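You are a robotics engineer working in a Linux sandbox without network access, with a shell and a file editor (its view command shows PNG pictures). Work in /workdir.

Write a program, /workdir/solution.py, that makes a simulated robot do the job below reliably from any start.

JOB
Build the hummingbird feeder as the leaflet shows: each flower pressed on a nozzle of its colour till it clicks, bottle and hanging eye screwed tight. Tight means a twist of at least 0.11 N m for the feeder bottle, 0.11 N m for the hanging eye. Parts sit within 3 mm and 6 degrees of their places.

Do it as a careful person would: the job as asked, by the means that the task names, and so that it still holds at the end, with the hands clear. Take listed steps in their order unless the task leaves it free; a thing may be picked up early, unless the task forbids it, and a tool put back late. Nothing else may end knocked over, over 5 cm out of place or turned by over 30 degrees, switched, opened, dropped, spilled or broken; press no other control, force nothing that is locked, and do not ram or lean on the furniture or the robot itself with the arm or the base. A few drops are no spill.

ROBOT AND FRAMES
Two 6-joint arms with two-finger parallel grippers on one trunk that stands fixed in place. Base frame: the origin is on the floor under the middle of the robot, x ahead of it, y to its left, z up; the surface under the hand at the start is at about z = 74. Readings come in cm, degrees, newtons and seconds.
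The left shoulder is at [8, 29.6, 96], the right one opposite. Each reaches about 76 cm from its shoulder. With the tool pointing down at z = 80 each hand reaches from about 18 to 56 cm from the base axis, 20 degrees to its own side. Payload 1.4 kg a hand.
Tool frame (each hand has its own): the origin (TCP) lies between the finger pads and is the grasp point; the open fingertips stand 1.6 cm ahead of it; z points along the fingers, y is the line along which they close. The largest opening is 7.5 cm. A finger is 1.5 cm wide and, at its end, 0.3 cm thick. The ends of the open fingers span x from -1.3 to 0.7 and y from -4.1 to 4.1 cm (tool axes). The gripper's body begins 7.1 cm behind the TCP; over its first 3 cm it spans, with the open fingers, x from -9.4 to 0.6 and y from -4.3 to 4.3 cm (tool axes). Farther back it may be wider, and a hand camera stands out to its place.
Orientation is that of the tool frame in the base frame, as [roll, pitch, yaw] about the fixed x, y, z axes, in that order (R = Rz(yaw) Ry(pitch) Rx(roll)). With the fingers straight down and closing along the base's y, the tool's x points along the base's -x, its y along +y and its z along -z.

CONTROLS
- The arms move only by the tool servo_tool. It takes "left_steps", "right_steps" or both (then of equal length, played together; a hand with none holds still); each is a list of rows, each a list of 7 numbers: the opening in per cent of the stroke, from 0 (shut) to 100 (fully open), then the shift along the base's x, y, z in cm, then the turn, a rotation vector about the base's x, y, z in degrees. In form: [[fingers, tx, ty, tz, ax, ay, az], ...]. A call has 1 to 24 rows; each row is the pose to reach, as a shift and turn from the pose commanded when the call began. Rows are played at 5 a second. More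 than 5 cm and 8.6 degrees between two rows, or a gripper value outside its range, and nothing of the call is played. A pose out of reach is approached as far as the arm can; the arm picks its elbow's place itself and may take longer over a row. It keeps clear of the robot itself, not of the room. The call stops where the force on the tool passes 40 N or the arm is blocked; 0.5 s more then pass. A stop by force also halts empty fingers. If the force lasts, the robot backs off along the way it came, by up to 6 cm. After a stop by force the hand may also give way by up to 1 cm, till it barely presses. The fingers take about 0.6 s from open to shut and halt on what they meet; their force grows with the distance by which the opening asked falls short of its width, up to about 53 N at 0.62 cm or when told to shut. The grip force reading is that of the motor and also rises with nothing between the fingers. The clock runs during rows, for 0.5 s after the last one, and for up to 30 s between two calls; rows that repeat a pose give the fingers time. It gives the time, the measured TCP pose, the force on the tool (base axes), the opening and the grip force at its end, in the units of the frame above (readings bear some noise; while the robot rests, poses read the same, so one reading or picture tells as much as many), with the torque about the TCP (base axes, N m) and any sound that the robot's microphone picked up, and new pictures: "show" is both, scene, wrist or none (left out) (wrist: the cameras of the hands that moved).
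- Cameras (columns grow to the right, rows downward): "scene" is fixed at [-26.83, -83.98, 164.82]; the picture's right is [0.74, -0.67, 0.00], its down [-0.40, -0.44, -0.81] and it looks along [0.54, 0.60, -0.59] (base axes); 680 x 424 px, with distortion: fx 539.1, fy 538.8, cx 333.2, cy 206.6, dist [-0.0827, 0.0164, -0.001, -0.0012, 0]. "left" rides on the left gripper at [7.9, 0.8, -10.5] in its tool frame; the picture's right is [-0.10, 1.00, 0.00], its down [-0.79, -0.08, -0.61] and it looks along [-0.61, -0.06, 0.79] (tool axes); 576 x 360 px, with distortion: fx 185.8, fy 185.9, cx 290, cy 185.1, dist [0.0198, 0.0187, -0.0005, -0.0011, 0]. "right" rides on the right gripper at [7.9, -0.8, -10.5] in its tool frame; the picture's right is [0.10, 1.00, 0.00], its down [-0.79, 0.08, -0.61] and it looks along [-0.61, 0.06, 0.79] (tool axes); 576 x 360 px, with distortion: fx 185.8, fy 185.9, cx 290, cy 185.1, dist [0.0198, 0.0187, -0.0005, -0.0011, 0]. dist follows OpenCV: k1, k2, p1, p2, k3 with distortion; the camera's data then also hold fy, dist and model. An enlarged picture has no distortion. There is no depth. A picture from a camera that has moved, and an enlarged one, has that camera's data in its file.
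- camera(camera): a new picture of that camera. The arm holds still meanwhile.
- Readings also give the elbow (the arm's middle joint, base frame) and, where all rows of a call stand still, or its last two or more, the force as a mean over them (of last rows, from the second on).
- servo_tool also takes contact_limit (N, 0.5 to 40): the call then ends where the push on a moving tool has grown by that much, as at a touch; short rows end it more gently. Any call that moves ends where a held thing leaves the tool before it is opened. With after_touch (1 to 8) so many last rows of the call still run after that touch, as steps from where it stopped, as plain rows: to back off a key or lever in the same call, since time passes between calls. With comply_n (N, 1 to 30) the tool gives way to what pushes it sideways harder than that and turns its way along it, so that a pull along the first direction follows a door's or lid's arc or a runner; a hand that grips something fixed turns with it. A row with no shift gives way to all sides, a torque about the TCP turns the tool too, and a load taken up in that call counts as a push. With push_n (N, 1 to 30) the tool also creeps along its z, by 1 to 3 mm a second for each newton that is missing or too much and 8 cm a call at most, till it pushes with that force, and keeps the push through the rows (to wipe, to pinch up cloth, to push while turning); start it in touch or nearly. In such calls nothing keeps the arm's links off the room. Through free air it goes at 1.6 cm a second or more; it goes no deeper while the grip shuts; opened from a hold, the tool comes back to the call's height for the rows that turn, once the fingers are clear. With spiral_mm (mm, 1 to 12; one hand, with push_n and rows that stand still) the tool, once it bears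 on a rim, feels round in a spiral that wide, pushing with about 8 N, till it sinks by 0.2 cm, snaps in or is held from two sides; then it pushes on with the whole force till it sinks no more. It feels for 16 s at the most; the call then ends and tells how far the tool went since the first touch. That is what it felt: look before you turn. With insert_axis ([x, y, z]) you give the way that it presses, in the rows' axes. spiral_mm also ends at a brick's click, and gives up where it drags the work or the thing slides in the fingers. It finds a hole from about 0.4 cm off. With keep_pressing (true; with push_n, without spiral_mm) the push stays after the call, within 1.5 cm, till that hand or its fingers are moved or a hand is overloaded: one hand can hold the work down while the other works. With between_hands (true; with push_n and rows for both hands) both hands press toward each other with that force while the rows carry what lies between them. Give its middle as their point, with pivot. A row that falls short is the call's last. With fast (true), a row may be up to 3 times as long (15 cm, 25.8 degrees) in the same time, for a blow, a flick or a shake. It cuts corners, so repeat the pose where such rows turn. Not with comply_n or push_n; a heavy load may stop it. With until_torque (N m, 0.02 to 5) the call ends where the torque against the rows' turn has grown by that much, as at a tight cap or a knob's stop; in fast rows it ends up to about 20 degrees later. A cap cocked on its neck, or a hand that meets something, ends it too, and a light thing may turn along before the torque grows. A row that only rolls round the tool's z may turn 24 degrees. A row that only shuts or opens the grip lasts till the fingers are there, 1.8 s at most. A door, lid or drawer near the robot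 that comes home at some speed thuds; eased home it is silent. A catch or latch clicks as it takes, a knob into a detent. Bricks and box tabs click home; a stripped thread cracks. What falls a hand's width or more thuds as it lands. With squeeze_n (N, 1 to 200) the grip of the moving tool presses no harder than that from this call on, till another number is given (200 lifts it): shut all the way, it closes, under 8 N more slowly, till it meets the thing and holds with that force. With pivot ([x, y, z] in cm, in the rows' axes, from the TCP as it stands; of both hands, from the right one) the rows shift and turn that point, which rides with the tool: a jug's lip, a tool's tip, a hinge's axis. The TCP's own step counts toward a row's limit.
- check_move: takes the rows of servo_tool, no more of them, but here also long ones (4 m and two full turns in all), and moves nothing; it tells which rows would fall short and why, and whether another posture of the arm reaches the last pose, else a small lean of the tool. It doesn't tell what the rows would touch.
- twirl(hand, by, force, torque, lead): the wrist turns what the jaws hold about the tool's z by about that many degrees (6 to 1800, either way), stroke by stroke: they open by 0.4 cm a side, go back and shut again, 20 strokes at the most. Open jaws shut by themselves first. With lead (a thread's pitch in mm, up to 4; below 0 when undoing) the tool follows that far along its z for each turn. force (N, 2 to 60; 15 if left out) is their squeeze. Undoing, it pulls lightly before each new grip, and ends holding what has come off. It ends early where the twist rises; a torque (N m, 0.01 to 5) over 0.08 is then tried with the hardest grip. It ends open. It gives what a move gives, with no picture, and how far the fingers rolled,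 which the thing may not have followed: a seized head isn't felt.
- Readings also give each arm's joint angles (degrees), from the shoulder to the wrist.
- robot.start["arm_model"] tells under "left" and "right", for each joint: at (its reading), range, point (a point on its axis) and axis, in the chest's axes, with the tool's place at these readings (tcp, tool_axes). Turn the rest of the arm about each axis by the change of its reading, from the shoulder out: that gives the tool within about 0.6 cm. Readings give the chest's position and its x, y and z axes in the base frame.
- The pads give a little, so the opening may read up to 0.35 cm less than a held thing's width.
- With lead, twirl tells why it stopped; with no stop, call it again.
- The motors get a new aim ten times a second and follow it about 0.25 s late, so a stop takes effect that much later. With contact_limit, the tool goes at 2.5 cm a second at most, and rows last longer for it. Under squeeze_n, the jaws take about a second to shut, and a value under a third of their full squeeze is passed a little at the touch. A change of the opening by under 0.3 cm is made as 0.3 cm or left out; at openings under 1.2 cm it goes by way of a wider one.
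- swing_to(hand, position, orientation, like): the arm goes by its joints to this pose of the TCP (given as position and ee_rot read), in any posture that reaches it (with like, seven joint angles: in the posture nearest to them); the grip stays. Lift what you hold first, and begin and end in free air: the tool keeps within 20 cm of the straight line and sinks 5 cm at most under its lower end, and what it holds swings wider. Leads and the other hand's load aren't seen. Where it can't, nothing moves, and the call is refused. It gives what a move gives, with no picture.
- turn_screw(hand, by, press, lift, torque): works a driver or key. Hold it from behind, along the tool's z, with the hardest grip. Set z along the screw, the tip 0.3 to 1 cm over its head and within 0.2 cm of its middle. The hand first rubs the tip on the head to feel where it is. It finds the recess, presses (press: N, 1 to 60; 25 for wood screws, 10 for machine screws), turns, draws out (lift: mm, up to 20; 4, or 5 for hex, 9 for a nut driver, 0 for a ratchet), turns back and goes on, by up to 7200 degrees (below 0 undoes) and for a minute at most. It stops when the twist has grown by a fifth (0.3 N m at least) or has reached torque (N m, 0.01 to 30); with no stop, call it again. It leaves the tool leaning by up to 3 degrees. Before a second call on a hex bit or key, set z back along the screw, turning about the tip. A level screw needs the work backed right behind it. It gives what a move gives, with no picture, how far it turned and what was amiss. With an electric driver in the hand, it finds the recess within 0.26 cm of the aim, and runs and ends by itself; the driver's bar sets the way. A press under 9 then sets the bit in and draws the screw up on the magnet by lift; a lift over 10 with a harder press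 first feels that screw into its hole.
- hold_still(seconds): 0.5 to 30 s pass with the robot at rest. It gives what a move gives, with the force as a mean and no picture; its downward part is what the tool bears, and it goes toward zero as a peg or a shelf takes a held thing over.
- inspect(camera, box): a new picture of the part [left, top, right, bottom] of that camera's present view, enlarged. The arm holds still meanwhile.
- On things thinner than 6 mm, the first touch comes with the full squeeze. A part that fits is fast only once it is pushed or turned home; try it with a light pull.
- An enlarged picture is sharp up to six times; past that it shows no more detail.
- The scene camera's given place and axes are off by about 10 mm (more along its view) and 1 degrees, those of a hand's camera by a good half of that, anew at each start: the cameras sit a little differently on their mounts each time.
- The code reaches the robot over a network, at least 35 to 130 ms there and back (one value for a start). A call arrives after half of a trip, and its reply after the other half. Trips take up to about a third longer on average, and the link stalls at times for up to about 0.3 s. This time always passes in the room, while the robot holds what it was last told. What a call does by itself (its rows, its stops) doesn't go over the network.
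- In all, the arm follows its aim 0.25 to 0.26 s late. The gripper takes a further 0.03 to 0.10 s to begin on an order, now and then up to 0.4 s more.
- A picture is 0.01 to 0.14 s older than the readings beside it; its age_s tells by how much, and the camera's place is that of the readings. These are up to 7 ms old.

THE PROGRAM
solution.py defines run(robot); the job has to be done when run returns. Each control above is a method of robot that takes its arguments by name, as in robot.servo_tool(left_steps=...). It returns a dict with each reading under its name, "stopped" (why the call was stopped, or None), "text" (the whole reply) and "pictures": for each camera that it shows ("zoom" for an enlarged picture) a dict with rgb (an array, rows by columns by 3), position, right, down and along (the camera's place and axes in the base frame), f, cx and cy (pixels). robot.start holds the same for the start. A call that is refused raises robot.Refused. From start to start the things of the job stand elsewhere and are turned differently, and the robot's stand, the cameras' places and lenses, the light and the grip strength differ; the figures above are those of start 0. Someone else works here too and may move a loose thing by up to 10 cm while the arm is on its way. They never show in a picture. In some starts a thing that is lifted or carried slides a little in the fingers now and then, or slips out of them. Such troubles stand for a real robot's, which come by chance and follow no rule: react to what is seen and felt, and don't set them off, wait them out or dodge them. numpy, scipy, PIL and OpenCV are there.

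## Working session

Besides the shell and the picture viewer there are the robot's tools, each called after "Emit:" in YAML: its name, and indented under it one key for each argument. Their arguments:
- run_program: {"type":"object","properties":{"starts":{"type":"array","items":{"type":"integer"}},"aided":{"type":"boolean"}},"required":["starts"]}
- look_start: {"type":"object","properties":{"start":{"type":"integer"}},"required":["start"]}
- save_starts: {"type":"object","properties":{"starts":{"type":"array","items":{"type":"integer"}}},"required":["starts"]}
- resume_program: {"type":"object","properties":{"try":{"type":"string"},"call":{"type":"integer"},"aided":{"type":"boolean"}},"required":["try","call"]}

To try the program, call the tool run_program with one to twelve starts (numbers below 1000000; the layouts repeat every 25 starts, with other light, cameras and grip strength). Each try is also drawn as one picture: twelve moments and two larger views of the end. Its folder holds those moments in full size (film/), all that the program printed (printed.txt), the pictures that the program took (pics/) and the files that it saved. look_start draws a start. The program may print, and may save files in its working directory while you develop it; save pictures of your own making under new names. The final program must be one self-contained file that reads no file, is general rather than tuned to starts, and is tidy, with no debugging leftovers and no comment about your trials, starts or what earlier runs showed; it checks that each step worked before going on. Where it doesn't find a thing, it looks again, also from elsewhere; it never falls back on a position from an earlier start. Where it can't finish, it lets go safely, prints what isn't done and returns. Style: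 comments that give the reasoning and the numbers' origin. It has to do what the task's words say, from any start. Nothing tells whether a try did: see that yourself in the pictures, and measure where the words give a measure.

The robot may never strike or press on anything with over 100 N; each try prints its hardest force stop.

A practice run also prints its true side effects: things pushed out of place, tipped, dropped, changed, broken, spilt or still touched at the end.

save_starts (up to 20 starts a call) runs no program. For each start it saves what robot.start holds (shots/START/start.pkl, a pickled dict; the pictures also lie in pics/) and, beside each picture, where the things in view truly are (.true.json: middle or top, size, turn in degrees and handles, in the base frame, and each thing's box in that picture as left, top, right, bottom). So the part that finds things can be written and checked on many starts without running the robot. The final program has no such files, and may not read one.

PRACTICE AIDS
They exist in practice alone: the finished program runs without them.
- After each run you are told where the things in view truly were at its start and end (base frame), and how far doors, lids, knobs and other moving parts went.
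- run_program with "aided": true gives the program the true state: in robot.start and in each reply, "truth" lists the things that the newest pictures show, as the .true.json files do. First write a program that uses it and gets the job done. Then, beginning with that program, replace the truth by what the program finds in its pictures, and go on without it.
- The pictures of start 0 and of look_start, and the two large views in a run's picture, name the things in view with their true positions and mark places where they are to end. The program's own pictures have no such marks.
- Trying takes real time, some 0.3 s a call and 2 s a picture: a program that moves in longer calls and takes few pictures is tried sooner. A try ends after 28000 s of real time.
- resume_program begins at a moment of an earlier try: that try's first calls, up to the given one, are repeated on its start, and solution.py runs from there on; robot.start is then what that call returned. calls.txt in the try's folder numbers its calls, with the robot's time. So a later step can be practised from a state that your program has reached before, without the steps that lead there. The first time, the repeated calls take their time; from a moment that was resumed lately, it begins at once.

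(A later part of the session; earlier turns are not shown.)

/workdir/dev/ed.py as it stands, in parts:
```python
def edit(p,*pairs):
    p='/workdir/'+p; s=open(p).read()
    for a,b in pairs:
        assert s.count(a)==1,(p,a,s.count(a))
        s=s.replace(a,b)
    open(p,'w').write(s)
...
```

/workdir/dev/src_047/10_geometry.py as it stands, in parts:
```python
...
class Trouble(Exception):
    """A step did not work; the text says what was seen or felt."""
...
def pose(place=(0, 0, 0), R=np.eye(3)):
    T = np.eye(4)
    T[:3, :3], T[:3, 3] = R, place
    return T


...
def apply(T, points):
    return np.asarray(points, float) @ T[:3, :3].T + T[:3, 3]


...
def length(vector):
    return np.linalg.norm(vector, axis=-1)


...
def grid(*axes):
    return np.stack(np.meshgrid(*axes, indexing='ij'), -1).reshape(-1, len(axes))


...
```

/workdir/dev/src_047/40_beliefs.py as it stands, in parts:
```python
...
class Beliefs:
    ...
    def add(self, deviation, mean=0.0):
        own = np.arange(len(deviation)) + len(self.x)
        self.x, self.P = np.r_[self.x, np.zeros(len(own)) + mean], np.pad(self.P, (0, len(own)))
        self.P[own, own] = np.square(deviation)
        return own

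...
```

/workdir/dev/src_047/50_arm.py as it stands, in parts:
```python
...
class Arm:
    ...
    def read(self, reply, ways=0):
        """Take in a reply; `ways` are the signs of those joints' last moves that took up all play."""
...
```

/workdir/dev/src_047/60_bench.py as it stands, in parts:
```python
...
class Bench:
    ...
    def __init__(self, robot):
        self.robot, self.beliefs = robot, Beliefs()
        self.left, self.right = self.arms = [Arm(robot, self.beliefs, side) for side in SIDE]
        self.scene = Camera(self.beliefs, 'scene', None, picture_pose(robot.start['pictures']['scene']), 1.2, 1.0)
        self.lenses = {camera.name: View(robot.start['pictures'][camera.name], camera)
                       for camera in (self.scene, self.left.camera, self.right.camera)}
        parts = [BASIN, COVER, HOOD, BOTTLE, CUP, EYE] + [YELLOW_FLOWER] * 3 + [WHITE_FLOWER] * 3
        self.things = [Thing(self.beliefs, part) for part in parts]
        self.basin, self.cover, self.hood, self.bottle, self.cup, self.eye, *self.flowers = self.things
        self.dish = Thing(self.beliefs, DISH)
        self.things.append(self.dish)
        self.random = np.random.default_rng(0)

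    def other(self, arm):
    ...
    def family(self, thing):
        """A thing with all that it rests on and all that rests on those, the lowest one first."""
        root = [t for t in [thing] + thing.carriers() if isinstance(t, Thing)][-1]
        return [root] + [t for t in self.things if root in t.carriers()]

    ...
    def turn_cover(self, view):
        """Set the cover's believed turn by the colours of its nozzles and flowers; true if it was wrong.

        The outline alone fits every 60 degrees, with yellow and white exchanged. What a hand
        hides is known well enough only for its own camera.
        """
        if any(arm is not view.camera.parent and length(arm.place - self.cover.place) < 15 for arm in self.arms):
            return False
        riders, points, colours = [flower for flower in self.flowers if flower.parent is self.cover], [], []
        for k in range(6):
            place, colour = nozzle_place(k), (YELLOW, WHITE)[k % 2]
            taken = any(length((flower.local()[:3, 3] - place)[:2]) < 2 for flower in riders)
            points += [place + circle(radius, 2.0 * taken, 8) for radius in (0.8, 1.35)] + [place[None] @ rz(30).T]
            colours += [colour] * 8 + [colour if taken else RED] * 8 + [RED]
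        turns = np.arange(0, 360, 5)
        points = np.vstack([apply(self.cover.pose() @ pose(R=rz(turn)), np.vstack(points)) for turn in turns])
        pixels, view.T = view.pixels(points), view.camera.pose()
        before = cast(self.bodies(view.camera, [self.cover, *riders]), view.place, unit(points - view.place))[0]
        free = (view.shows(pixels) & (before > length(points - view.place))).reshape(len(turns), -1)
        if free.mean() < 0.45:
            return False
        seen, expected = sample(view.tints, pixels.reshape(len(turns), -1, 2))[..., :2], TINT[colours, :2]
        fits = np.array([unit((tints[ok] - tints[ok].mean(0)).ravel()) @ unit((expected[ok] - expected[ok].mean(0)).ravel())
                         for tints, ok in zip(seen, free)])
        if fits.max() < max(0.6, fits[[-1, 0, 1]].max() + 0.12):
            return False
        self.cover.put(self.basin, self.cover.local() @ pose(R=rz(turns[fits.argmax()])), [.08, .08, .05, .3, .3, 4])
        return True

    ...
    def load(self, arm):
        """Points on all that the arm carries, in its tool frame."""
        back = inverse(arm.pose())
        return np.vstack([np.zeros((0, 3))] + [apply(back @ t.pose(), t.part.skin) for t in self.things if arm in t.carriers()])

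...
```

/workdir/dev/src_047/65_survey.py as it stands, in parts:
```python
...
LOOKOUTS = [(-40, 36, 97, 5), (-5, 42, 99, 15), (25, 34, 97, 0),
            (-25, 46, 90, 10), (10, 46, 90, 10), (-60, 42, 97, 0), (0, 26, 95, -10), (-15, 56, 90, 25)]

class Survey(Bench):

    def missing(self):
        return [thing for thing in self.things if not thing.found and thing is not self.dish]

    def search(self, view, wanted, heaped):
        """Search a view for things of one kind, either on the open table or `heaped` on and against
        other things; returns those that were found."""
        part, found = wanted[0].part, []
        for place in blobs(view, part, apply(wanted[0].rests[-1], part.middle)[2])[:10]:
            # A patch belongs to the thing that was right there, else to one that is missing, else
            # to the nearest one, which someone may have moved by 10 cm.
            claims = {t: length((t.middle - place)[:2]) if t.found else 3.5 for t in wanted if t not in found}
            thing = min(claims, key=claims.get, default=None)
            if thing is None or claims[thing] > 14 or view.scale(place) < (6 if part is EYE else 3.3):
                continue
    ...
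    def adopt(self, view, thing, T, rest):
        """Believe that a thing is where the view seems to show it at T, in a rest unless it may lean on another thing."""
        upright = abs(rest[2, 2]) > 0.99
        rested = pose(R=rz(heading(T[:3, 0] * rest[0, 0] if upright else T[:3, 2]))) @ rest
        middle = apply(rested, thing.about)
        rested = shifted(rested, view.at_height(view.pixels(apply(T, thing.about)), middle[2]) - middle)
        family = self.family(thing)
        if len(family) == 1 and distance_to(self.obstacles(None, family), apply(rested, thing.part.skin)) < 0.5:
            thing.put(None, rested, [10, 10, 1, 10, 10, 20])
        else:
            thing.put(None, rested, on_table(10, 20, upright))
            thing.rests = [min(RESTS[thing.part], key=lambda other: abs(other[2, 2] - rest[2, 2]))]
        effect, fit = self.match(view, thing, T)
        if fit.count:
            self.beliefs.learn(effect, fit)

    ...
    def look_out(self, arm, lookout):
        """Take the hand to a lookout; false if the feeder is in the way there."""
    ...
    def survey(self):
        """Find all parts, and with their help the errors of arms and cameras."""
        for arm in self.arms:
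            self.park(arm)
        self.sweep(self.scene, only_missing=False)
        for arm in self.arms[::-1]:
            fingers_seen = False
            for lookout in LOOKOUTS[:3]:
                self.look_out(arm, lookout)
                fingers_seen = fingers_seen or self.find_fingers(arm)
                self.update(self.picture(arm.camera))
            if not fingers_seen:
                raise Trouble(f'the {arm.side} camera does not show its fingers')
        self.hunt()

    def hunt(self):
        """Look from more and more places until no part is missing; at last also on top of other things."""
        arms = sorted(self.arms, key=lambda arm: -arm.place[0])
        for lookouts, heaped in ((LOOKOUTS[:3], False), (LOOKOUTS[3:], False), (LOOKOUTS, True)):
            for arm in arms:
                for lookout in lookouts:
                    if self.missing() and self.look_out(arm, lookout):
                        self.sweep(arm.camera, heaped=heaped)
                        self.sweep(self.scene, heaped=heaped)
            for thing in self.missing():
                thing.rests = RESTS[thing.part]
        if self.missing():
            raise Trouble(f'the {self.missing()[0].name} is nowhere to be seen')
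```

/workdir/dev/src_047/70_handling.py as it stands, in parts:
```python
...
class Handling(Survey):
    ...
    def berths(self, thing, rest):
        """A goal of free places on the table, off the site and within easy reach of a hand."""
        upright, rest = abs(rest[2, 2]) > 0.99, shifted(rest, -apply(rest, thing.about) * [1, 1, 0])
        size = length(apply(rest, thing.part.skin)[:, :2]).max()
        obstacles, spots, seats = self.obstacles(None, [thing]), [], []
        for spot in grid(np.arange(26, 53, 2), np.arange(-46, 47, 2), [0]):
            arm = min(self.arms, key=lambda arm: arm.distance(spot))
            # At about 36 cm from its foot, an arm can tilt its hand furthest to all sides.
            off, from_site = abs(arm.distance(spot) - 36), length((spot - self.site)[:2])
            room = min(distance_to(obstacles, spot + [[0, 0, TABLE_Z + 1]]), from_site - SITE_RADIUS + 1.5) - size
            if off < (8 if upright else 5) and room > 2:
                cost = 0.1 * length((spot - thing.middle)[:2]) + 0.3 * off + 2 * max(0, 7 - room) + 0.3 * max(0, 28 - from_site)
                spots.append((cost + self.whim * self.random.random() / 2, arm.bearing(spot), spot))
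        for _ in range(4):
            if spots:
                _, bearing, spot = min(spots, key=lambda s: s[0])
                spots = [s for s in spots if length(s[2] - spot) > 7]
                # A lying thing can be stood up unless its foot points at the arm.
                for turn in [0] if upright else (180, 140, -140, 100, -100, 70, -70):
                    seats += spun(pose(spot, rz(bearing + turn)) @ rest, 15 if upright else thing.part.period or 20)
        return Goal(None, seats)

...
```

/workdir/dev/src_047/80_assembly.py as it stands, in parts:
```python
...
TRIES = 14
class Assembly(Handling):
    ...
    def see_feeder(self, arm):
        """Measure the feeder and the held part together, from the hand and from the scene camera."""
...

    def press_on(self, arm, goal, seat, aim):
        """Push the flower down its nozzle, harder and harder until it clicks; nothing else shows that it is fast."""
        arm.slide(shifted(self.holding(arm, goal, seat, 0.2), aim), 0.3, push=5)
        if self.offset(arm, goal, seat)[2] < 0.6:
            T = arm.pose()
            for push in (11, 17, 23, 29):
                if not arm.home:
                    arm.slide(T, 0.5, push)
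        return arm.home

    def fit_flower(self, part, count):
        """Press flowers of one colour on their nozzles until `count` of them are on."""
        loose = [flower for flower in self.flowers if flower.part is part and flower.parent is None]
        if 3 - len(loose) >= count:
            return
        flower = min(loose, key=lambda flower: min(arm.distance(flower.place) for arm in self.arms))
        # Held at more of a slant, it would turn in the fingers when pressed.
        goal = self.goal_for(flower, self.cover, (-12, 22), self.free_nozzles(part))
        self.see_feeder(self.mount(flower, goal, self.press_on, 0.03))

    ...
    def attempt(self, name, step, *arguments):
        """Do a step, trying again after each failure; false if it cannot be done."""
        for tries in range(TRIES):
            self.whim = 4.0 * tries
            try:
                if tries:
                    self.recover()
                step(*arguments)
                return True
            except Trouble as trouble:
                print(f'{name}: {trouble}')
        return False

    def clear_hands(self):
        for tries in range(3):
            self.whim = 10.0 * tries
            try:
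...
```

```bash
cd /workdir; cat src/20_shapes.py
```

```text
# ------------------------------------------------------------------ shapes

GROUND, RED, YELLOW, WHITE, GREEN, DARK_GREEN, PINK, ORANGE, BROWN, DARK, UNKNOWN = range(11)
# How each colour differs from the grey table in the three channels of View.tints.
TINT = np.array([[0, 0, 0], [.5, .25, 0], [.1, .42, .1], [.01, .02, .19], [-.24, .02, -.08],
                 [-.32, .02, -.3], [.06, .02, .13], [.38, .35, 0], [.15, .17, -.04], [0, 0, -.15], [0, 0, 0]])


class Lathe:
    """A solid of revolution, given by its (radius, height) profile."""

    def __init__(self, colour, profile, T=np.eye(4)):
        self.colour, self.profile, self.T, self.back = colour, np.array(profile, float), T, inverse(T)
        r, z = self.profile.T
        self.middle = apply(T, [0, 0, (z.min() + z.max()) / 2])
        self.radius = np.hypot(r.max(), np.ptp(z) / 2) + 0.01

    def cast(self, origin, rays):
        """The distance along each ray to the surface (infinite where it misses), and the normal there."""
        o, d = apply(self.back, origin), rays @ self.T[:3, :3]
        (r0, z0), (dr, dz) = self.profile[:-1].T, np.diff(self.profile, axis=0).T
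        flat = np.abs(dz) < 1e-6
        slope = dr / np.where(flat, 1, dz)
        e, g = r0 + slope * (o[2] - z0), slope * d[:, 2:]
        dd, od, oo = (d[:, :2] ** 2).sum(1)[:, None], (d[:, :2] @ o[:2])[:, None], o[:2] @ o[:2]
        a, b, c = dd - g * g, od - e * g, oo - e * e
        best = np.full(a.shape, np.inf)
        with np.errstate(all='ignore'):
            root = np.sqrt(b * b - a * c)
            for t in ((-b - root) / a, (-b + root) / a):
                t = np.where(flat, (z0 - o[2]) / d[:, 2:], t)
                share = np.where(flat, (np.sqrt(oo + t * (2 * od + t * dd)) - r0) / dr, (o[2] + t * d[:, 2:] - z0) / dz)
                best = np.where((share >= 0) & (share <= 1) & (t > 0), np.minimum(best, t), best)
        t, face = best.min(1), best.argmin(1)
        out = unit((o + np.minimum(t, 1e3)[:, None] * d) * [1, 1, 0])
        normals = unit(out * dz[face, None] - UP * dr[face, None])
        return t, (normals * -np.sign((normals * d).sum(1, keepdims=True))) @ self.T[:3, :3].T

    def contours(self, origin, spacing):
        """Points and directions of all lines that may show as edges from `origin`."""
        o, points, directions = apply(self.back, origin), [], []
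        for r, z in np.unique(self.profile[self.profile[:, 0] > 0.01].round(6), axis=0):
            ring = circle(r, z, int(np.clip(2 * np.pi * r / spacing, 12, 110)))
            points.append(ring)
            directions.append(np.cross(UP, ring) / r)
        for (r0, z0), (r1, z1) in zip(self.profile, self.profile[1:]):
            if abs(z1 - z0) < 0.15:
                continue
            cosine = (r0 + (r1 - r0) / (z1 - z0) * (o[2] - z0)) / max(length(o[:2]), 1e-6)
            for sign in (1, -1) if abs(cosine) < 1 else ():
                out = rz(heading(o) + sign * np.degrees(np.arccos(cosine)))[:, 0]
                line = along(out * r0 + UP * z0, out * r1 + UP * z1, spacing)
                points.append(line[0])
                directions.append(line[1])
        return apply(self.T, np.vstack(points)), np.vstack(directions) @ self.T[:3, :3].T


class Block:
    """A convex solid, given by its corners."""

    def __init__(self, colour, corners):
        self.colour, self.corners = colour, np.array(corners, float)
        hull = ConvexHull(self.corners)
        self.planes = hull.equations
        self.edges = {tuple(sorted(np.delete(face, k))) for i, face in enumerate(hull.simplices) for k in range(3)
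                      if self.planes[i, :3] @ self.planes[hull.neighbors[i, k], :3] < 0.9999}
        self.middle = self.corners.mean(0)
        self.radius = length(self.corners - self.middle).max()

    def cast(self, origin, rays):
        rate = rays @ self.planes[:, :3].T + 1e-12
        t = -(self.planes[:, :3] @ origin + self.planes[:, 3]) / rate
        entries = np.where(rate < 0, t, -np.inf)
        enter, leave = entries.max(1), np.where(rate > 0, t, np.inf).min(1)
        return np.where((enter < leave) & (enter > 0), enter, np.inf), self.planes[entries.argmax(1), :3]

    def contours(self, origin, spacing):
        lines = [along(*self.corners[list(edge)], spacing) for edge in sorted(self.edges)]
        return [np.vstack(part) for part in zip(*lines)]


def along(a, b, spacing):
    """Evenly spaced points between a and b, each with the line's direction."""
    count = int(np.clip(length(b - a) / spacing, 1, 25))
    return a + ((np.arange(count) + 0.5) / count)[:, None] * (b - a), np.tile(unit(b - a), (count, 1))


def cast(bodies, origin, rays):
    """Distance, colour and tint of what each ray meets first among (solids, pose) bodies."""
    distance, colour, facing = np.full(len(rays), np.inf), np.full(len(rays), GROUND), np.ones(len(rays))
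    for solids, T in bodies:
        o, d = apply(inverse(T), origin), rays @ T[:3, :3]
        for solid in solids:
            v = solid.middle - o
            near = np.flatnonzero(v @ v - np.maximum(d @ v, 0) ** 2 < solid.radius ** 2)
            if len(near):
                t, normals = solid.cast(o, d[near])
                nearer = t < distance[near]
                hit = near[nearer]
                distance[hit], colour[hit], facing[hit] = t[nearer], solid.colour, normals[nearer] @ T[2, :3]
    # Most light comes from above: an upright face gets about 60 % of what a level one gets.
    shade = np.where(np.isin(colour, (GROUND, DARK, PINK, GREEN, DARK_GREEN)), 0, np.clip(facing, 0, 1) - 1)
    return distance, colour, TINT[colour] + np.outer(shade, [0, 0, 0.14])


def cylinder(colour, r, z0, z1, T=np.eye(4)):
    return Lathe(colour, [(0, z0), (r, z0), (r, z1), (0, z1)], T)


def rod(a, b, r):
    return cylinder(UNKNOWN, r, -r / 2, length(b - a) + r / 2, pose(a, turn_onto(UP, b - a)))


class Part:
    """One kind of part: what it looks like and what room it takes.

    Its frame has z along its axis and the origin in the middle of its foot as it sits in the
    feeder. `bulk` lists (radius, bottom, top) of cylinders that enclose it, and `period` is the
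    turn about its axis after which it looks the same (0 for a round part).
    """

    def __init__(self, name, colour, solids, bulk, period=0):
        self.name, self.colour, self.solids, self.bulk, self.period = name, colour, solids, np.array(bulk), period
        self.radius, self.height = self.bulk[:, 0].max(), self.bulk[:, 2].max()
        r, z0, z1 = self.bulk.T
        self.middle = UP * np.average((z0 + z1) / 2, weights=r * (z1 - z0))
        self.skin = np.vstack([circle(r, z, int(6 + 3 * r)) for r, z0, z1 in bulk
                               for z in np.linspace(z0, z1, int(2 + (z1 - z0) / 2))])


def flower_part(name, colour):
    arc = np.radians(np.linspace(-86, 86, 9))
    petal = np.array([(0, 0, 1.46)] + [(.915 + .74 * np.cos(t), .74 * np.sin(t), z) for t in arc for z in (1.58, 2.03)])
    solids = [cylinder(colour, .9, 0, 1.46), cylinder(ORANGE, .355, 1.46, 1.85)]
    solids += [Block(colour, petal @ rz(72 * k).T) for k in range(5)]
    return Part(name, colour, solids, [(.9, 0, 1.46), (1.65, 1.46, 2.03)], 72)


def nozzle_place(k):
    """Where nozzle k stands on the cover; even ones are yellow, odd ones white."""
    return rz(60 * k) @ [4.795, 0, 0] + UP * .4


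# The sizes of the kit's parts, measured in enlarged pictures.
PERCH = [(8.42 + .2 * np.cos(t), 1.25 + .2 * np.sin(t)) for t in np.linspace(0, 2 * np.pi, 9)]
NOZZLE = [(1.13, 0), (.39, 0), (.39, .67), (.25, .86), (0, .86)]
BASIN = Part('basin', RED,
             [Lathe(RED, [(6.33, 2.62), (5.93, 2.62), (4.5, .38), (1.6, .38), (1.6, 5.42), (0, 5.42)]), Lathe(RED, PERCH),
              Lathe(GROUND, [(4.8, 0), (6.32, 2.61)])],  # from outside the bowl looks as grey as the table
             [(8.65, 0, 1.45), (6.35, 0, 2.6), (1.6, 0, 5.42)])
COVER = Part('cover', RED,
             [Lathe(RED, [(1.77, 0), (6.45, 0), (6.45, .28), (2.23, .28), (2.23, 1.72), (1.77, 1.72), (1.77, 0)]),
              *[Lathe((YELLOW, WHITE)[k % 2], NOZZLE, pose(nozzle_place(k))) for k in range(6)]],
             [(6.45, 0, .4), (2.25, 0, 1.75)], 120)
YELLOW_FLOWER, WHITE_FLOWER = flower_part('yellow flower', YELLOW), flower_part('white flower', WHITE)
BOTTLE = Part('bottle', PINK,
              [cylinder(WHITE, 2.21, 0, 1.42), cylinder(WHITE, .41, 12, 16.6),
               Lathe(PINK, [(1.8, 1.42), (2.81, 3.2), (2.81, 10.4), (1.2, 12), (0, 12)])],
              [(2.25, 0, 2.3), (2.8, 2.3, 11), (2, 11, 12), (.4, 12, 16.6)])
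HOOD = Part('hood', RED, [Lathe(RED, [(0, 1.8), (6.2, 0), (6.2, .2), (1.36, 2.1), (1.36, 3.33), (0, 3.33)])],
            [(6.2, 0, .7), (4.8, 0, 1.4), (3, 0, 2), (1.35, 0, 3.36)])
CUP = Part('ant cup', GREEN,
           [Lathe(GREEN, [(0, 0), (2.23, 0), (2.23, 1.88), (1.9, 1.88)]), Lathe(GREEN, [(.78, 1.9), (.44, 1.9)]),
            Lathe(DARK_GREEN, [(1.9, 1.88), (1.9, .3), (.78, .3), (.78, 1.9)]), Lathe(DARK_GREEN, [(.44, 1.9), (.44, 0)])],
           [(2.23, 0, 1.95)])
RING = [(.7, -.39), (1.4, -.39), (1.4, .39), (.7, .39), (.7, -.39)]
EYE = Part('hanging eye', WHITE,
           [Lathe(WHITE, [(.39, 0), (1.2, 0), (1.2, 1.04), (.93, 1.48), (0, 1.48)]), Lathe(DARK, [(0, 0), (.39, 0)]),
            Lathe(WHITE, RING, pose([0, 0, 2.67], ry(90)))],
           [(1.3, 0, 3.99)], 180)
# Not part of the kit: a dish with a white ball in it, to be left alone and not taken for a white part.
BALL = [(1.67 * np.sin(t), 2.3 - 1.67 * np.cos(t)) for t in np.linspace(0, np.pi, 9)]
DISH = Part('dish', BROWN, [Lathe(BROWN, [(1.8, 0), (3, 1.2), (3.55, 2.8), (3.3, 2.8), (2.7, 1.3), (0, .5)]), Lathe(WHITE, BALL)],
            [(3.7, 0, 4)])

# Cuts through a finger in the tool frame, as its own camera shows it: z, thickness, x of the
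# back edge. The front face is flat.
FINGER_CUTS = np.array([(1.52, .27, -.7), (-.5, .62, -2.32), (-1.24, .75, -2.75), (-3.3, 1.62, -3.97), (-5.6, 3.3, -9)])
FINGER_FRONT = .46
PALM = Block(UNKNOWN, grid([-9.4, .6], [-4.6, 4.6], [-14, -7.1]))
CAMERA_PLACE = np.array([7.9, 0, -10.5])
# The plate that carries both arms, measured in the scene picture.
PLATFORM = Block(UNKNOWN, grid([-8, 17.8], [-43.5, 43.5], [82, 87.5]))


def finger_corners(cuts, gap, sign):
    return [(x, sign * (gap / 2 + y), z) for z, thick, back in cuts
            for x, y in ((FINGER_FRONT, 0), (FINGER_FRONT, thick), (back, 0), (back, .3 * thick))]


def finger_solids(gap):
    return [Block(colour, finger_corners(FINGER_CUTS[rows], gap, sign)) for sign in (1, -1)
            for colour, rows in ((DARK, slice(0, 3)), (DARK, slice(2, 4)), (UNKNOWN, slice(3, 5)))]


def finger_points(gap):
    z = [-5.6, -4.4, -3.3, -2.2, -1.24, -.5, .2, .9, 1.52]
    cuts = np.array([np.interp(z, FINGER_CUTS[::-1, 0], column[::-1]) for column in FINGER_CUTS.T]).T
    return np.vstack([finger_corners(cuts, gap, sign) for sign in (1, -1)])


# Balls (x, y, z, radius in the tool frame) that enclose palm, wrist, camera and camera stalk.
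HAND_BALLS = np.array([(*p, 1.3) for p in grid(np.linspace(-8.3, -.5, 5), np.linspace(-3.4, 3.4, 5), [-8.3, -10.3, -12.3])]
                      + [(-4.4, 0, z, 3.6) for z in (-14, -16.6)]
                      + [(*CAMERA_PLACE + [0, y, 0], 1.7) for y in (-.8, .8)]
                      + [(x, 0, -12, 1.2) for x in (1.5, 3.5, 5.5)])
```

```bash
cd /workdir; grep -h -c "" /dev/null; for r in 030 038 047; do grep -H "the feeder\|the basin" runs/${r}_*/log.txt | grep -v "^.*pick\|fit\[" | cut -c1-150; done; cat src/10_geometry.py
```

```text
0
runs/030_start75/log.txt:basin: the fingers met something beside the basin
runs/030_start79/log.txt:basin: the basin is not where it was
runs/030_start79/log.txt:hanging eye: the feeder is not where it was
runs/030_start80/log.txt:bottle: the feeder is not where it was
runs/038_start128/log.txt:yellow flower 3: the feeder stands otherwise than it did
runs/038_start128/log.txt:yellow flower 3: the feeder stands otherwise than it did
runs/047_start280/log.txt:basin: the basin is not where it was
import contextlib
import itertools

import cv2
import numpy as np
from scipy import ndimage
from scipy.spatial import ConvexHull
from scipy.spatial.transform import Rotation

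TABLE_Z = 74.0
UP = np.array([0.0, 0.0, 1.0])


class Trouble(Exception):
    """A step did not work; the text says what was seen or felt."""


class Blocked(Trouble):
    """A move through what was taken for free air ended far from its aim."""


# ---------------------------------------------------------------- geometry
# Lengths are in cm, angles in degrees; a pose is a 4 x 4 matrix.

def rot(vector):
    return cv2.Rodrigues(np.radians(np.asarray(vector, float)))[0]


def rotvec(R):
    return np.degrees(Rotation.from_matrix(R).as_rotvec())


def rx(angle):
    return rot([angle, 0, 0])


def ry(angle):
    return rot([0, angle, 0])


def rz(angle):
    return rot([0, 0, angle])


def pose(place=(0, 0, 0), R=np.eye(3)):
    T = np.eye(4)
    T[:3, :3], T[:3, 3] = R, place
    return T


def inverse(T):
    return pose(-T[:3, :3].T @ T[:3, 3], T[:3, :3].T)


def apply(T, points):
    return np.asarray(points, float) @ T[:3, :3].T + T[:3, 3]


def shifted(T, shift):
    return pose(T[:3, 3] + shift, T[:3, :3])


def nudged(T, change, about=(0, 0, 0)):
    """T shifted by change[:3] and turned by change[3:] round its own point `about`."""
    R = rot(change[3:]) @ T[:3, :3]
    return pose(apply(T, about) + change[:3] - R @ about, R)


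def change_between(A, B, about=(0, 0, 0)):
    """The change for which nudged(A, change, about) is B."""
    return np.r_[apply(B, about) - apply(A, about), rotvec(B[:3, :3] @ A[:3, :3].T)]


def length(vector):
    return np.linalg.norm(vector, axis=-1)


def unit(vector):
    return vector / (length(vector)[..., None] + 1e-12)


def heading(vector):
    return np.degrees(np.arctan2(vector[1], vector[0]))


def angle_between(a, b):
    return np.degrees(np.arccos(np.clip(unit(a) @ unit(b), -1, 1)))


def turn_onto(a, b):
    """The shortest rotation that takes direction a to direction b."""
    return rot(unit(np.cross(a, b)) * angle_between(a, b))


def wrapped(angle, period=360):
    return (angle + period / 2) % period - period / 2


def grid(*axes):
    return np.stack(np.meshgrid(*axes, indexing='ij'), -1).reshape(-1, len(axes))


def circle(radius, z, count):
    t = np.arange(count) * 2 * np.pi / count
    return np.c_[radius * np.cos(t), radius * np.sin(t), np.full(count, z)]


def slopes(function, x, step=0.01):
    """The Jacobian of function at x, with the elements of x along the last axis."""
    here = function(x)
    return np.stack([(function(x + step * e) - here) / step for e in np.eye(len(x))], -1)


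# -------------------------------------------------------------- kinematics
# Link lengths and joint ranges are those of robot.start["arm_model"]. The six joints are
# counted as yaw, shoulder, elbow, wrist pitch, wrist side and roll.

SIDE = {'left': 1, 'right': -1}
UPPER_ARM, FOREARM, WRIST_LINK = 26.4, np.array([24.5, 0, 6.0]), 7.4
WRIST_TO_TCP = np.array([4.4, 0, 16.63])
STRAIGHT_ELBOW = np.degrees(np.arctan2(FOREARM[2], FOREARM[0]))
# Near straight, the elbow gains almost no reach and has to move far for every millimetre.
JOINT_LOW = np.array([-110, -88, STRAIGHT_ELBOW + 14, -88, -88, -118])
JOINT_HIGH = np.array([110, 118, 175, 88, 88, 118])
DOWN = np.diag([-1.0, 1.0, -1.0])


def arm_foot(side):
    """The point of the arm's yaw axis at the shoulder's height."""
    return np.array([6.0, 30.0 * SIDE[side], 96.0])


def skeleton(side, q):
    """The places of shoulder, elbow and both wrist joints, and the tool's pose."""
    R = rz(q[0])
    shoulder = arm_foot(side) + 2 * R[:, 0]
    elbow = shoulder + R @ ry(q[1]) @ UP * UPPER_ARM
    pitch = elbow + R @ ry(q[1] + q[2] - 90) @ FOREARM
    R = R @ ry(q[1] + q[2] + q[3] - 180)
    wrist = pitch - WRIST_LINK * R[:, 2]
    R = R @ rx(q[4]) @ rz(q[5]) @ DOWN
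    return np.array([shoulder, elbow, pitch, wrist]), pose(wrist + R @ WRIST_TO_TCP, R)


def forward(side, q):
    return skeleton(side, q)[1]


def joints_for(side, T):
    """The joint angles for a tool pose; beyond its reach the arm comes out straight."""
    wrist = apply(T, -WRIST_TO_TCP) - arm_foot(side)
    yaw = heading(wrist)
    M = rz(-yaw) @ T[:3, :3] @ DOWN
    lean, roll = np.arctan2(M[0, 2], M[2, 2]), np.arctan2(M[1, 0], M[1, 1])
    out = np.hypot(wrist[0], wrist[1]) - 2 + WRIST_LINK * np.sin(lean)
    up = wrist[2] + WRIST_LINK * np.cos(lean)
    fore = length(FOREARM)
    bend = np.arccos(np.clip((out ** 2 + up ** 2 - UPPER_ARM ** 2 - fore ** 2) / (2 * UPPER_ARM * fore), -1, 1))
    shoulder = np.arctan2(out, up) - np.arctan2(fore * np.sin(bend), UPPER_ARM + fore * np.cos(bend))
    shoulder, bend, lean, aside, roll = np.degrees([shoulder, bend, lean, np.arcsin(np.clip(-M[1, 2], -1, 1)), roll])
    elbow = bend + STRAIGHT_ELBOW
    return np.array([yaw, shoulder, elbow, lean + 180 - shoulder - elbow, aside, roll])


def highest(q):
    """The joints' upper ends; towards full stretch, the wrist's pitch comes to its end at a lower reading."""
    return JOINT_HIGH - [0, 0, 0, 0.25 * max(0, 70 - q[2]), 0, 0]


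def leeway(q):
    """How far the joint nearest to an end of its range is from that end; the elbow counts half."""
    return (np.minimum(q - JOINT_LOW, highest(q) - q) * [1, 1, 0.5, 1, 1, 1]).min()


def hand_axes(azimuth, tilt=0):
    """Tool axes with the fingers closing level, tilted from straight down towards `azimuth`.

    The hand's camera is on the side opposite to `azimuth`, so a positive tilt lowers it.
    """
    return rz(azimuth) @ ry(-tilt) @ DOWN
```

```bash
cd /workdir; ls shots | head -50 | tr '\n' ' '; python3 - <<'E'
import json,glob
for d in sorted(glob.glob('shots/*'),key=lambda s:int(s.split('/')[-1]))[:12]:
    th={}
    for f in glob.glob(d+'/**/*.true.json',recursive=True):
        j=json.load(open(f))
        for t in (j if isinstance(j,list) else j.get('things',[])):
            th[t['name']+str(t.get('centre'))]=t
    ys=[(t['centre'][1],t['name']) for t in th.values() if 'centre' in t and 'leaf' not in t['name'] and 'card' not in t['name']]
    xs=[(t['centre'][0],t['name']) for t in th.values() if 'centre' in t and 'leaf' not in t['name'] and 'card' not in t['name']]
    print(d,len(ys),min(ys),max(ys),min(xs),max(xs))
E
```

```text
0 1 10 11 2 3 4 5 6 7 8 9 shots/0 12 (-39.9, 'ant cup') (56.8, 'yellow feeder flower') (36.1, 'ant cup') (76.9, 'white feeder flower')
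shots/1 12 (-34.8, 'ant cup') (42.4, 'white feeder flower') (35.8, 'yellow feeder flower') (63.9, 'feeder cover')
shots/2 14 (-38.7, 'small wooden dish') (30.0, 'white feeder flower') (38.2, 'ant cup') (75.5, 'yellow feeder flower')
shots/3 12 (-29.1, 'rain hood') (31.5, 'white feeder flower') (25.2, 'feeder cover') (63.5, 'white feeder flower')
shots/4 12 (-45.9, 'hanging eye') (43.7, 'white feeder flower') (30.0, 'feeder bottle') (68.9, 'yellow feeder flower')
shots/5 14 (-40.2, 'ant cup') (52.0, 'white feeder flower') (29.3, 'white feeder flower') (64.2, 'white feeder flower')
shots/6 12 (-40.1, 'ant cup') (47.7, 'white feeder flower') (30.6, 'white feeder flower') (66.7, 'yellow feeder flower')
shots/7 13 (-49.5, 'ant cup') (77.5, 'folded yellow t-shirt') (39.0, 'feeder cover') (71.7, 'yellow feeder flower')
shots/8 14 (-45.7, 'hanging eye') (47.3, 'white feeder flower') (23.5, 'yellow feeder flower') (68.9, 'yellow feeder flower')
shots/9 14 (-46.9, 'small wooden dish') (32.2, 'white feeder flower') (32.1, 'ant cup') (65.8, 'white feeder flower')
shots/10 12 (-34.3, 'feeder bottle') (41.0, 'yellow feeder flower') (28.5, 'white feeder flower') (67.6, 'white feeder flower')
shots/11 12 (-41.7, 'rain hood') (34.1, 'white feeder flower') (37.8, 'white feeder flower') (69.1, 'rain hood')
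```

```bash
cd /workdir; cat src/30_vision.py src/35_search.py
```

```text
# ------------------------------------------------------------------ vision

def picture_pose(picture):
    """The pose of the camera as it was read when the picture was taken."""
    u, _, v = np.linalg.svd(np.array([picture['right'], picture['down'], picture['along']]).T)
    return pose(picture['position'], u @ v)


class View:
    """A picture, with the lens and the believed pose T of the camera that took it."""

    def __init__(self, picture, camera):
        self.camera, self.T = camera, camera.pose()
        self.size = np.array(picture['rgb'].shape[1::-1])
        self.focal = np.array([picture['f'], picture.get('fy', picture['f'])])
        self.centre = np.array([picture['cx'], picture['cy']])
        self.lens = picture.get('dist', np.zeros(5))
        self.rgb = cv2.GaussianBlur(picture['rgb'].astype(np.float32), (0, 0), 0.7)
        # Redness, yellowness and log brightness: steps in them do not depend on how bright the light is.
        r, g, b = cv2.split(self.rgb)
        total = r + g + b + 12
        tints = np.dstack([(r - g) / total, ((r + g) / 2 - b) / total, 0.3 * np.log(total)])
        self.tints = cv2.GaussianBlur(tints, (0, 0), 0.7)

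    @property
    def place(self):
        return self.T[:3, 3]

    def distort(self, xy):
        k1, k2, p1, p2, k3 = self.lens
        x, y = xy[..., 0], xy[..., 1]
        r = np.minimum(x * x + y * y, 4)
        gain = 1 + r * (k1 + r * (k2 + r * k3))
        return np.stack([x * gain + 2 * p1 * x * y + p2 * (r + 2 * x * x),
                         y * gain + p1 * (r + 2 * y * y) + 2 * p2 * x * y], -1)

    def pixels(self, points):
        seen = (np.asarray(points, float) - self.place) @ self.T[:3, :3]
        return self.distort(seen[..., :2] / np.maximum(seen[..., 2:], 1e-3)) * self.focal + self.centre

    def rays(self, pixels):
        aim = np.clip((np.asarray(pixels, float) - self.centre) / self.focal, -3, 3)
        xy = aim
        for _ in range(8):
            xy = xy + 0.85 * (aim - self.distort(xy))
        return unit(np.concatenate([xy, np.ones_like(xy[..., :1])], -1) @ self.T[:3, :3].T)

    def at_height(self, pixels, z):
        rays = self.rays(pixels)
        return self.place + rays * (z - self.place[2]) / np.minimum(rays[..., 2:], -1e-3)

    def shows(self, pixels, margin=3):
        return ((pixels > margin) & (pixels < self.size - 1 - margin)).all(-1)

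    def scale(self, point):
        """Pixels per cm at a point."""
        return self.focal[0] / max((point - self.place) @ self.T[:3, 2], 1)


def sample(image, pixels):
    return cv2.remap(image, pixels.astype(np.float32), None, cv2.INTER_LINEAR, borderMode=cv2.BORDER_REPLICATE)


class Outline:
    """Points of a body at which the picture should change from one known colour to another."""

    def __init__(self, view, solids, T, others, spacing=4):
        self.view = view
        scale = view.scale(apply(T, solids[0].middle))
        lines = [s.contours(apply(inverse(T), view.place), spacing / scale) for s in solids if s.colour != UNKNOWN]
        local, directions = [np.vstack(part) for part in zip(*lines)]
        points = apply(T, local)
        pixels = view.pixels(points)
        keep = view.shows(pixels)
        local, directions, points, pixels = local[keep], directions[keep], points[keep], pixels[keep]
        normals = unit(view.pixels(points + 0.01 * directions @ T[:3, :3].T) - pixels)[:, ::-1] * [1, -1]
        rays, distance = unit(points - view.place), length(points - view.place)
        aside = view.rays(pixels + 0.25 * normals) - view.rays(pixels)
        both = cast([(solids, T), *others], view.place, unit(np.vstack([rays - aside, rays + aside])))
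        depth, colour, tint = [a.reshape(2, len(rays), *a.shape[1:]) for a in both]
        step = tint[1] - tint[0]
        # In shade, white plastic and bare metal may be as grey as the table, or darker; even so, their rims mostly show.
        white = np.diff((colour == WHITE) * 1.0, axis=0)[0]
        faint = (white != 0) & (length(step) < 0.12)
        step[faint] = np.outer(white[faint], [0, 0, 0.12])
        # A ray a quarter of a pixel inside a round outline meets the surface a little before it.
        in_sight = np.abs(depth.min(0) - distance) < max(0.35, 1.5 / np.sqrt(scale))
        keep = (length(step) > 0.085) & (colour != UNKNOWN).all(0) & in_sight
        self.local, self.normals, step = local[keep], normals[keep], step[keep]
        depth = np.minimum(depth[:, keep], 1e3)
        self.outward = np.where(np.abs(depth[1] - depth[0]) > 0.1, np.sign(depth[1] - depth[0]), 0)
        self.step = step / (step * step).sum(1, keepdims=True)
        # Sun and shadow can turn a step in brightness round, but not a step in colour.
        self.fickle = length(step[:, :2]) < 0.1
        self.trust = np.where((colour[0] == colour[1]) | faint, 0.4, 1.0)[keep]

    def __len__(self):
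        return len(self.local)

    def rises(self, steps, rows=slice(None)):
        """Steps of tint across the points, as shares of the steps expected there."""
        rise = np.einsum('nsk,nk->ns', steps, self.step[rows])
        return np.where(self.fickle[rows, None], np.maximum(rise, -0.5 * rise), rise)

    def scores(self, pixels, width, rows):
        """How well the steps fit for each of many placings (points x placings x 2)."""
        across = width * self.normals[rows, None]
        steps = sample(self.view.tints, pixels + across) - sample(self.view.tints, pixels - across)
        return np.average(np.tanh(self.rises(steps, rows) / 0.5), 0, self.trust[rows])

    def edges(self, pixels, reach):
        """The matching edge across each point, to a fraction of a pixel, and a weight for it."""
        s = np.arange(-reach - 1.5, reach + 1.6, 0.5)
        line = sample(self.view.tints, pixels[:, None] + s[:, None] * self.normals[:, None])
        rise = self.rises(line[:, 4:] - line[:, :-4])
        peak = (rise[:, 1:-1] >= rise[:, :-2]) & (rise[:, 1:-1] > rise[:, 2:])
        rise, s = rise[:, 1:-1], s[3:-3]
        merit = np.where(peak, np.tanh(rise / 0.3) * (1 - 0.5 * (s / (reach + 0.5)) ** 2), 0)
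        best = merit.argmax(1)
        weight = np.where(merit.max(1) > 0, np.clip((rise[np.arange(len(best)), best] - 0.05) / 0.12, 0, 1), 0)
        # Blur mixes the plain colours evenly, so the edge's exact place is taken from those.
        offset, s = s[best], np.arange(-2, 2.1, 0.5)
        for _ in range(2):
            line = sample(self.view.rgb, pixels[:, None] + (offset[:, None] + s)[..., None] * self.normals[:, None])
            rise = np.maximum(np.einsum('nsk,nk->ns', np.diff(line, axis=1), line[:, -1] - line[:, 0]), 0) ** 3 + 1e-9
            offset = offset + rise @ (s[1:] - 0.25) / rise.sum(1)
        return pixels + offset[:, None] * self.normals, weight


class Fit:
    """Where a body's outline best matches a picture, near the pose `expected`.

    `doubt` is the covariance of the change (see nudged) from that pose; `seen` is a pose that
    is already known to match roughly. The result is the change and its covariance, the share of
    the outline that lies on edges (`quality`) and how many standard deviations the change
    amounts to (`surprise`).
    """

    def __init__(self, view, solids, about, expected, doubt, others, seen=None):
        self.view, self.solids, self.about, self.expected, self.others = view, solids, about, expected, others
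        self.doubt, self.change, self.quality, self.count, self.surprise = doubt, np.zeros(6), 0.0, 0, 0.0
        # The shapes are true to about 0.25 mm.
        self.tolerance = max(0.8, 0.025 * view.scale(apply(expected, about)))
        if seen is not None:
            self.change = change_between(expected, seen, about)
        if seen is not None or self.scan():
            self.refine()

    @property
    def T(self):
        return nudged(self.expected, self.change, self.about)

    def outline(self, spacing=4):
        return Outline(self.view, self.solids, self.T, self.others, spacing)

    def misfit(self, outline, edges, change):
        pixels = self.view.pixels(apply(nudged(self.expected, change, self.about), outline.local))
        return ((pixels - edges) * outline.normals).sum(1)

    def scan(self):
        """Try changes on a grid within three standard deviations, finer each time."""
        outline = self.outline(5)
        if len(outline) < 10:
            return False
        rows = np.linspace(0, len(outline) - 1, min(len(outline), 90)).astype(int)
        root = np.linalg.cholesky(self.doubt)
        effect = slopes(lambda c: self.misfit(outline, 0, c), np.zeros(6)) @ root
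        _, strength, axes = np.linalg.svd(effect / np.sqrt(len(outline)), full_matrices=False)
        best, span = np.zeros(6), 3 * strength
        while span.max() > 1.5:
            pitch = 1.2
            while np.prod(2 * (span // pitch) + 1) > 3000:
                pitch *= 1.1
            trials = best + grid(*[np.arange(-n, n + 1) * pitch for n in span // pitch]) / (strength + 1e-9)
            changes = (trials @ axes) @ root.T
            turns = Rotation.from_rotvec(np.radians(changes[:, 3:])).as_matrix()
            arms = (outline.local[rows] - self.about) @ self.expected[:3, :3].T
            points = np.einsum('sij,nj->nsi', turns, arms) + changes[:, :3] + apply(self.expected, self.about)
            merit = outline.scores(self.view.pixels(points), max(1.5, 0.9 * pitch), rows) - 0.006 * (trials ** 2).sum(1)
            best, self.change = trials[merit.argmax()], changes[merit.argmax()]
            span = np.minimum(span, 1.2 * pitch)
        return True

    def refine(self):
        """Robust least squares on the edges. A seventh unknown lets all edges lie a little
        outside or inside the true outline, as blur and glare make them."""
        prior = np.zeros((7, 7))
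        prior[:6, :6], prior[6, 6] = np.linalg.inv(self.doubt), 1 / (0.4 * self.tolerance) ** 2
        x = np.r_[self.change, 0]
        for reach in np.array([3.5, 2.5, 2, 2]) + self.tolerance - 0.8:
            outline = self.outline()
            if len(outline) < 10:
                return
            edges, weight = outline.edges(self.view.pixels(apply(self.T, outline.local)), reach)
            J = np.c_[slopes(lambda c: self.misfit(outline, edges, c), x[:6]), outline.outward]
            for _ in range(3):
                misfit = self.misfit(outline, edges, x[:6]) + x[6] * outline.outward
                w = 0.5 * weight * outline.trust / (1 + (2 * misfit / reach) ** 2) ** 2 / self.tolerance ** 2
                H = J.T @ (J * w[:, None]) + prior
                x = x - np.linalg.solve(H, J.T @ (w * misfit) + prior @ x)
            self.change = x[:6]
        self.covariance, self.count = np.linalg.inv(H)[:6, :6], len(outline)
        self.quality = np.average((np.abs(misfit) < self.tolerance) & (weight > 0.3), weights=outline.trust)
        self.surprise = np.sqrt(self.change @ prior[:6, :6] @ self.change)


# ---------------------------------------------------------------- searching

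CELL = 0.4
TABLE_CELLS = grid(np.arange(18, 82, CELL), np.arange(-62, 62, CELL), [TABLE_Z]).reshape(160, -1, 3)


def resting(tilt, height):
    """A part at rest on the table: the tilt of its axis and the height of its foot."""
    return pose([0, 0, TABLE_Z + height], ry(tilt))


# The ways in which parts come to rest, the most upright first. They follow from the shapes.
STANDING = resting(0, 0)
FLOWER_RESTS = [STANDING, resting(68, .83), resting(180, 2.03)]
RESTS = {BASIN: [STANDING], COVER: [STANDING], HOOD: [STANDING], DISH: [STANDING],
         CUP: [STANDING, resting(90, 2.23), resting(180, 1.9)], YELLOW_FLOWER: FLOWER_RESTS, WHITE_FLOWER: FLOWER_RESTS,
         BOTTLE: [STANDING, resting(90, 2.81)], EYE: [STANDING, resting(86, 1.2) @ pose(R=rz(90)), resting(106, 1.45)]}
# The least sum of quality and likeness for a find; it lies between what a part scores and what
# other things score for it. A plain shape also fits on a richer one (the hood on the cover, the
# eye on a flower or the ball), so the rich ones are searched for first.
LEAST_SCORE = {BASIN: 1.48, COVER: 1.5, HOOD: 1.76, CUP: 1.35, YELLOW_FLOWER: 1.38, DISH: 1.12,
               BOTTLE: 1.38, WHITE_FLOWER: 1.15, EYE: 1.15}


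def rolling(part, T):
    """The covariance of a part's turn about its axis: a lying flower stays on one petal, on two or in between."""
    axis = np.r_[0, 0, 0, T[:3, 2]]
    return np.outer(axis, axis) * 18 ** 2 * (RESTS[part] is FLOWER_RESTS and abs(T[2, 2]) < 0.8)


def blobs(view, part, z):
    """Places at the height z where a view has a patch of the part's colour and size, best first."""
    places = TABLE_CELLS + (z - TABLE_Z) * UP
    pixels, tint = view.pixels(places), TINT[part.colour]
    size = min(part.radius, 6) / CELL
    colour = cv2.GaussianBlur(sample(view.tints, pixels) @ tint / (tint @ tint), (0, 0), 0.4 * size)
    # A patch stands out from two thirds of its surroundings; a sunbeam or the leaflet's edge does not.
    around = [ndimage.shift(colour, step[:2], order=0, mode='nearest') for step in circle(1.9 * size, 0, 12)]
    merit = colour - np.sort(around, 0)[-4]
    peaks = (merit == cv2.dilate(merit, np.ones((7, 7)))) & view.shows(pixels) & (merit > 0.09)
    return places[peaks][np.argsort(-merit[peaks])]


def likeness(view, part, T, others, riders):
    """The correlation of the tints in and round a part with those that it should add to the picture.

    It is 0 if more than a quarter of the part is hidden or outside the picture.
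    """
    corners, margin = view.pixels(apply(T, part.skin)), 0.8 * view.scale(T[:3, 3]) + 2
    pixels = grid(*np.linspace(corners.min(0) - margin, corners.max(0) + margin, 44).T)
    rays, shown = view.rays(pixels), view.shows(pixels, 0)
    distance, colour, tints = cast([(part.solids, T)] + [(solids, T @ U) for solids, U in riders], view.place, rays)
    other_distance, other_colour, behind = cast(others, view.place, rays)
    inside = colour != GROUND
    free = shown & ((other_distance > distance) | (other_colour == GROUND))
    around = shown & ~inside & (other_colour != UNKNOWN)
    if (free & inside).sum() <= 0.75 * inside.sum() or around.sum() < 10:
        return 0.0
    seen, expected = sample(view.tints, pixels[None])[0] - behind, (tints - behind) * inside[:, None]
    seen = seen - np.median(seen[around], 0)
    seen[~inside, 2] = np.maximum(seen[~inside, 2], 0)  # a shadow beside the part does not speak against it
    weights = [1, 1, 0.7]  # sun and shadow make brightness less telling than colour
    return unit((seen[free] * weights).ravel()) @ unit((expected[free] * weights).ravel())


def sighting(view, part, rest, place, others, riders=(), sway=2):
    """(score, pose, rest) of a part that rests with its middle near a place, turned in any way.

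    `riders` are the bodies that sit on the part, in its frame; `sway` is the doubt of its tilt.
    """
    def fit_near(T, doubt):
        return Fit(view, part.solids, part.middle, T, doubt + rolling(part, T), others + [(solids, T @ U) for solids, U in riders])

    period = part.period if abs(rest[2, 2]) > 0.99 else 360
    count = max(1, int(np.ceil(period / 40)))
    place = view.at_height(view.pixels(place), apply(rest, part.middle)[2])
    # A camera that is two degrees off misjudges the distance of a place on the table by 5 %.
    doubt = np.diag([0.2 + 0.1 * max(2 * part.radius, part.height)] * 3 + [sway, sway, 1 + period / count / 4]) ** 2
    doubt[:3, :3] += np.outer(place - view.place, place - view.place) * 0.05 ** 2
    turns = [pose(R=rz(period * k / count)) @ rest for k in range(count)]
    best = max((fit_near(shifted(T, place - apply(T, part.middle)), doubt) for T in turns), key=lambda fit: fit.quality)
    best = max(best, fit_near(best.T, doubt / 4), key=lambda fit: fit.quality)
    return best.quality + likeness(view, part, best.T, others, riders), best.T, rest
```

```bash
cd /workdir; cat > dev/p3.py <<'E'
exec(open('/workdir/dev/ed.py').read())
# 1 berths on the table
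edit('src/65_survey.py',
("""class Survey(Bench):

    def missing""","""class Survey(Bench):

    def __init__(self, robot):
        super().__init__(robot)
        # The table's ends are not seen; it surely reaches as far to each side as the parts lay at first.
        self.strip = None

    def missing"""),
("""                raise Trouble(f'the {arm.side} camera does not show its fingers')
        self.hunt()
""","""                raise Trouble(f'the {arm.side} camera does not show its fingers')
        self.hunt()
        sides = np.concatenate([apply(thing.pose(), thing.part.skin)[:, 1] for thing in self.things if thing.known])
        self.strip = sides.min(), sides.max()
"""),
("raise Trouble(f'the {self.missing()[0].name} is nowhere to be seen')","raise Gone(f'the {self.missing()[0].name} is nowhere to be seen')"))
edit('src/10_geometry.py',
('''ended far from its aim."""
''','''ended far from its aim."""


class Gone(Trouble):
    """A part was searched for from everywhere, in vain."""
'''))
edit('src/70_handling.py',
("""        for spot in grid(np.arange(26, 53, 2), np.arange(-46, 47, 2), [0]):
""","""        low, high = np.clip(np.add(self.strip, [size / 2, -size / 2]), -46, 46)
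        for spot in grid(np.arange(26, 57, 2), np.arange(low, high, 2), [0]):
"""),
("if off < (8 if upright else 5) and room > 2:","if off < (14 if upright else 5) and room > 2:"),
("cost = 0.1 * length((spot - thing.middle)[:2]) + 0.3 * off + 2 * max(0, 7 - room) + 0.3 * max(0, 28 - from_site)",
 "cost = 0.1 * length((spot - thing.middle)[:2]) + 0.3 * off + 2 * max(0, off - 8)\n                cost += 2 * max(0, 7 - room) + 0.3 * max(0, 28 - from_site)"))
# 2 give up
edit('src/80_assembly.py',
('''        for tries in range(TRIES):
            self.whim = 4.0 * tries
''','''        vain_hunts = 0
        for tries in range(TRIES):
            self.whim = 4.0 * tries
'''),
('''                print(f'{name}: {trouble}')
        return False
''','''                print(f'{name}: {trouble}')
                vain_hunts += isinstance(trouble, Gone)
            if vain_hunts == 2:
                break
        return False
'''))
# 3 colours
edit('src/60_bench.py',
("""        self.random = np.random.default_rng(0)
""","""        self.nozzles_told = False  # whether a picture has told the yellow nozzles from the white ones
        self.random = np.random.default_rng(0)
"""),
("""        if fits.max() < max(0.6, fits[[-1, 0, 1]].max() + 0.12):
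""","""        self.nozzles_told |= fits.max() > 0.6
        if fits.max() < max(0.6, fits[[-1, 0, 1]].max() + 0.12):
"""))
edit('src/65_survey.py',
("""        family = self.family(thing)
        if len(family) == 1 and""","""        family = self.family(thing)
        self.nozzles_told &= self.cover not in family
        if len(family) == 1 and"""))
edit('src/80_assembly.py',
('''    def press_on(self''','''    def tell_nozzles(self):
        """Look at the cover from more places if the nozzles' colours have not been seen yet; a flower does not come off again."""
        for arm, lookout in itertools.product(self.arms[::-1], LOOKOUTS):
            if not self.nozzles_told and self.look_out(arm, lookout):
                self.see_feeder(arm)
        if not self.nozzles_told:
            raise Trouble("the nozzles' colours cannot be told")

    def press_on(self'''),
('''            return
        flower = min(loose''','''            return
        self.keep_on_site()
        self.tell_nozzles()
        flower = min(loose'''))
E
python3 dev/p3.py; grep -n "cover turned" runs/047_*/log.txt | head
```

```text
runs/047_start275/log.txt:193:  cover turned 84
runs/047_start277/log.txt:238:  cover turned 87
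runs/047_start281/log.txt:206:  cover turned 79
```

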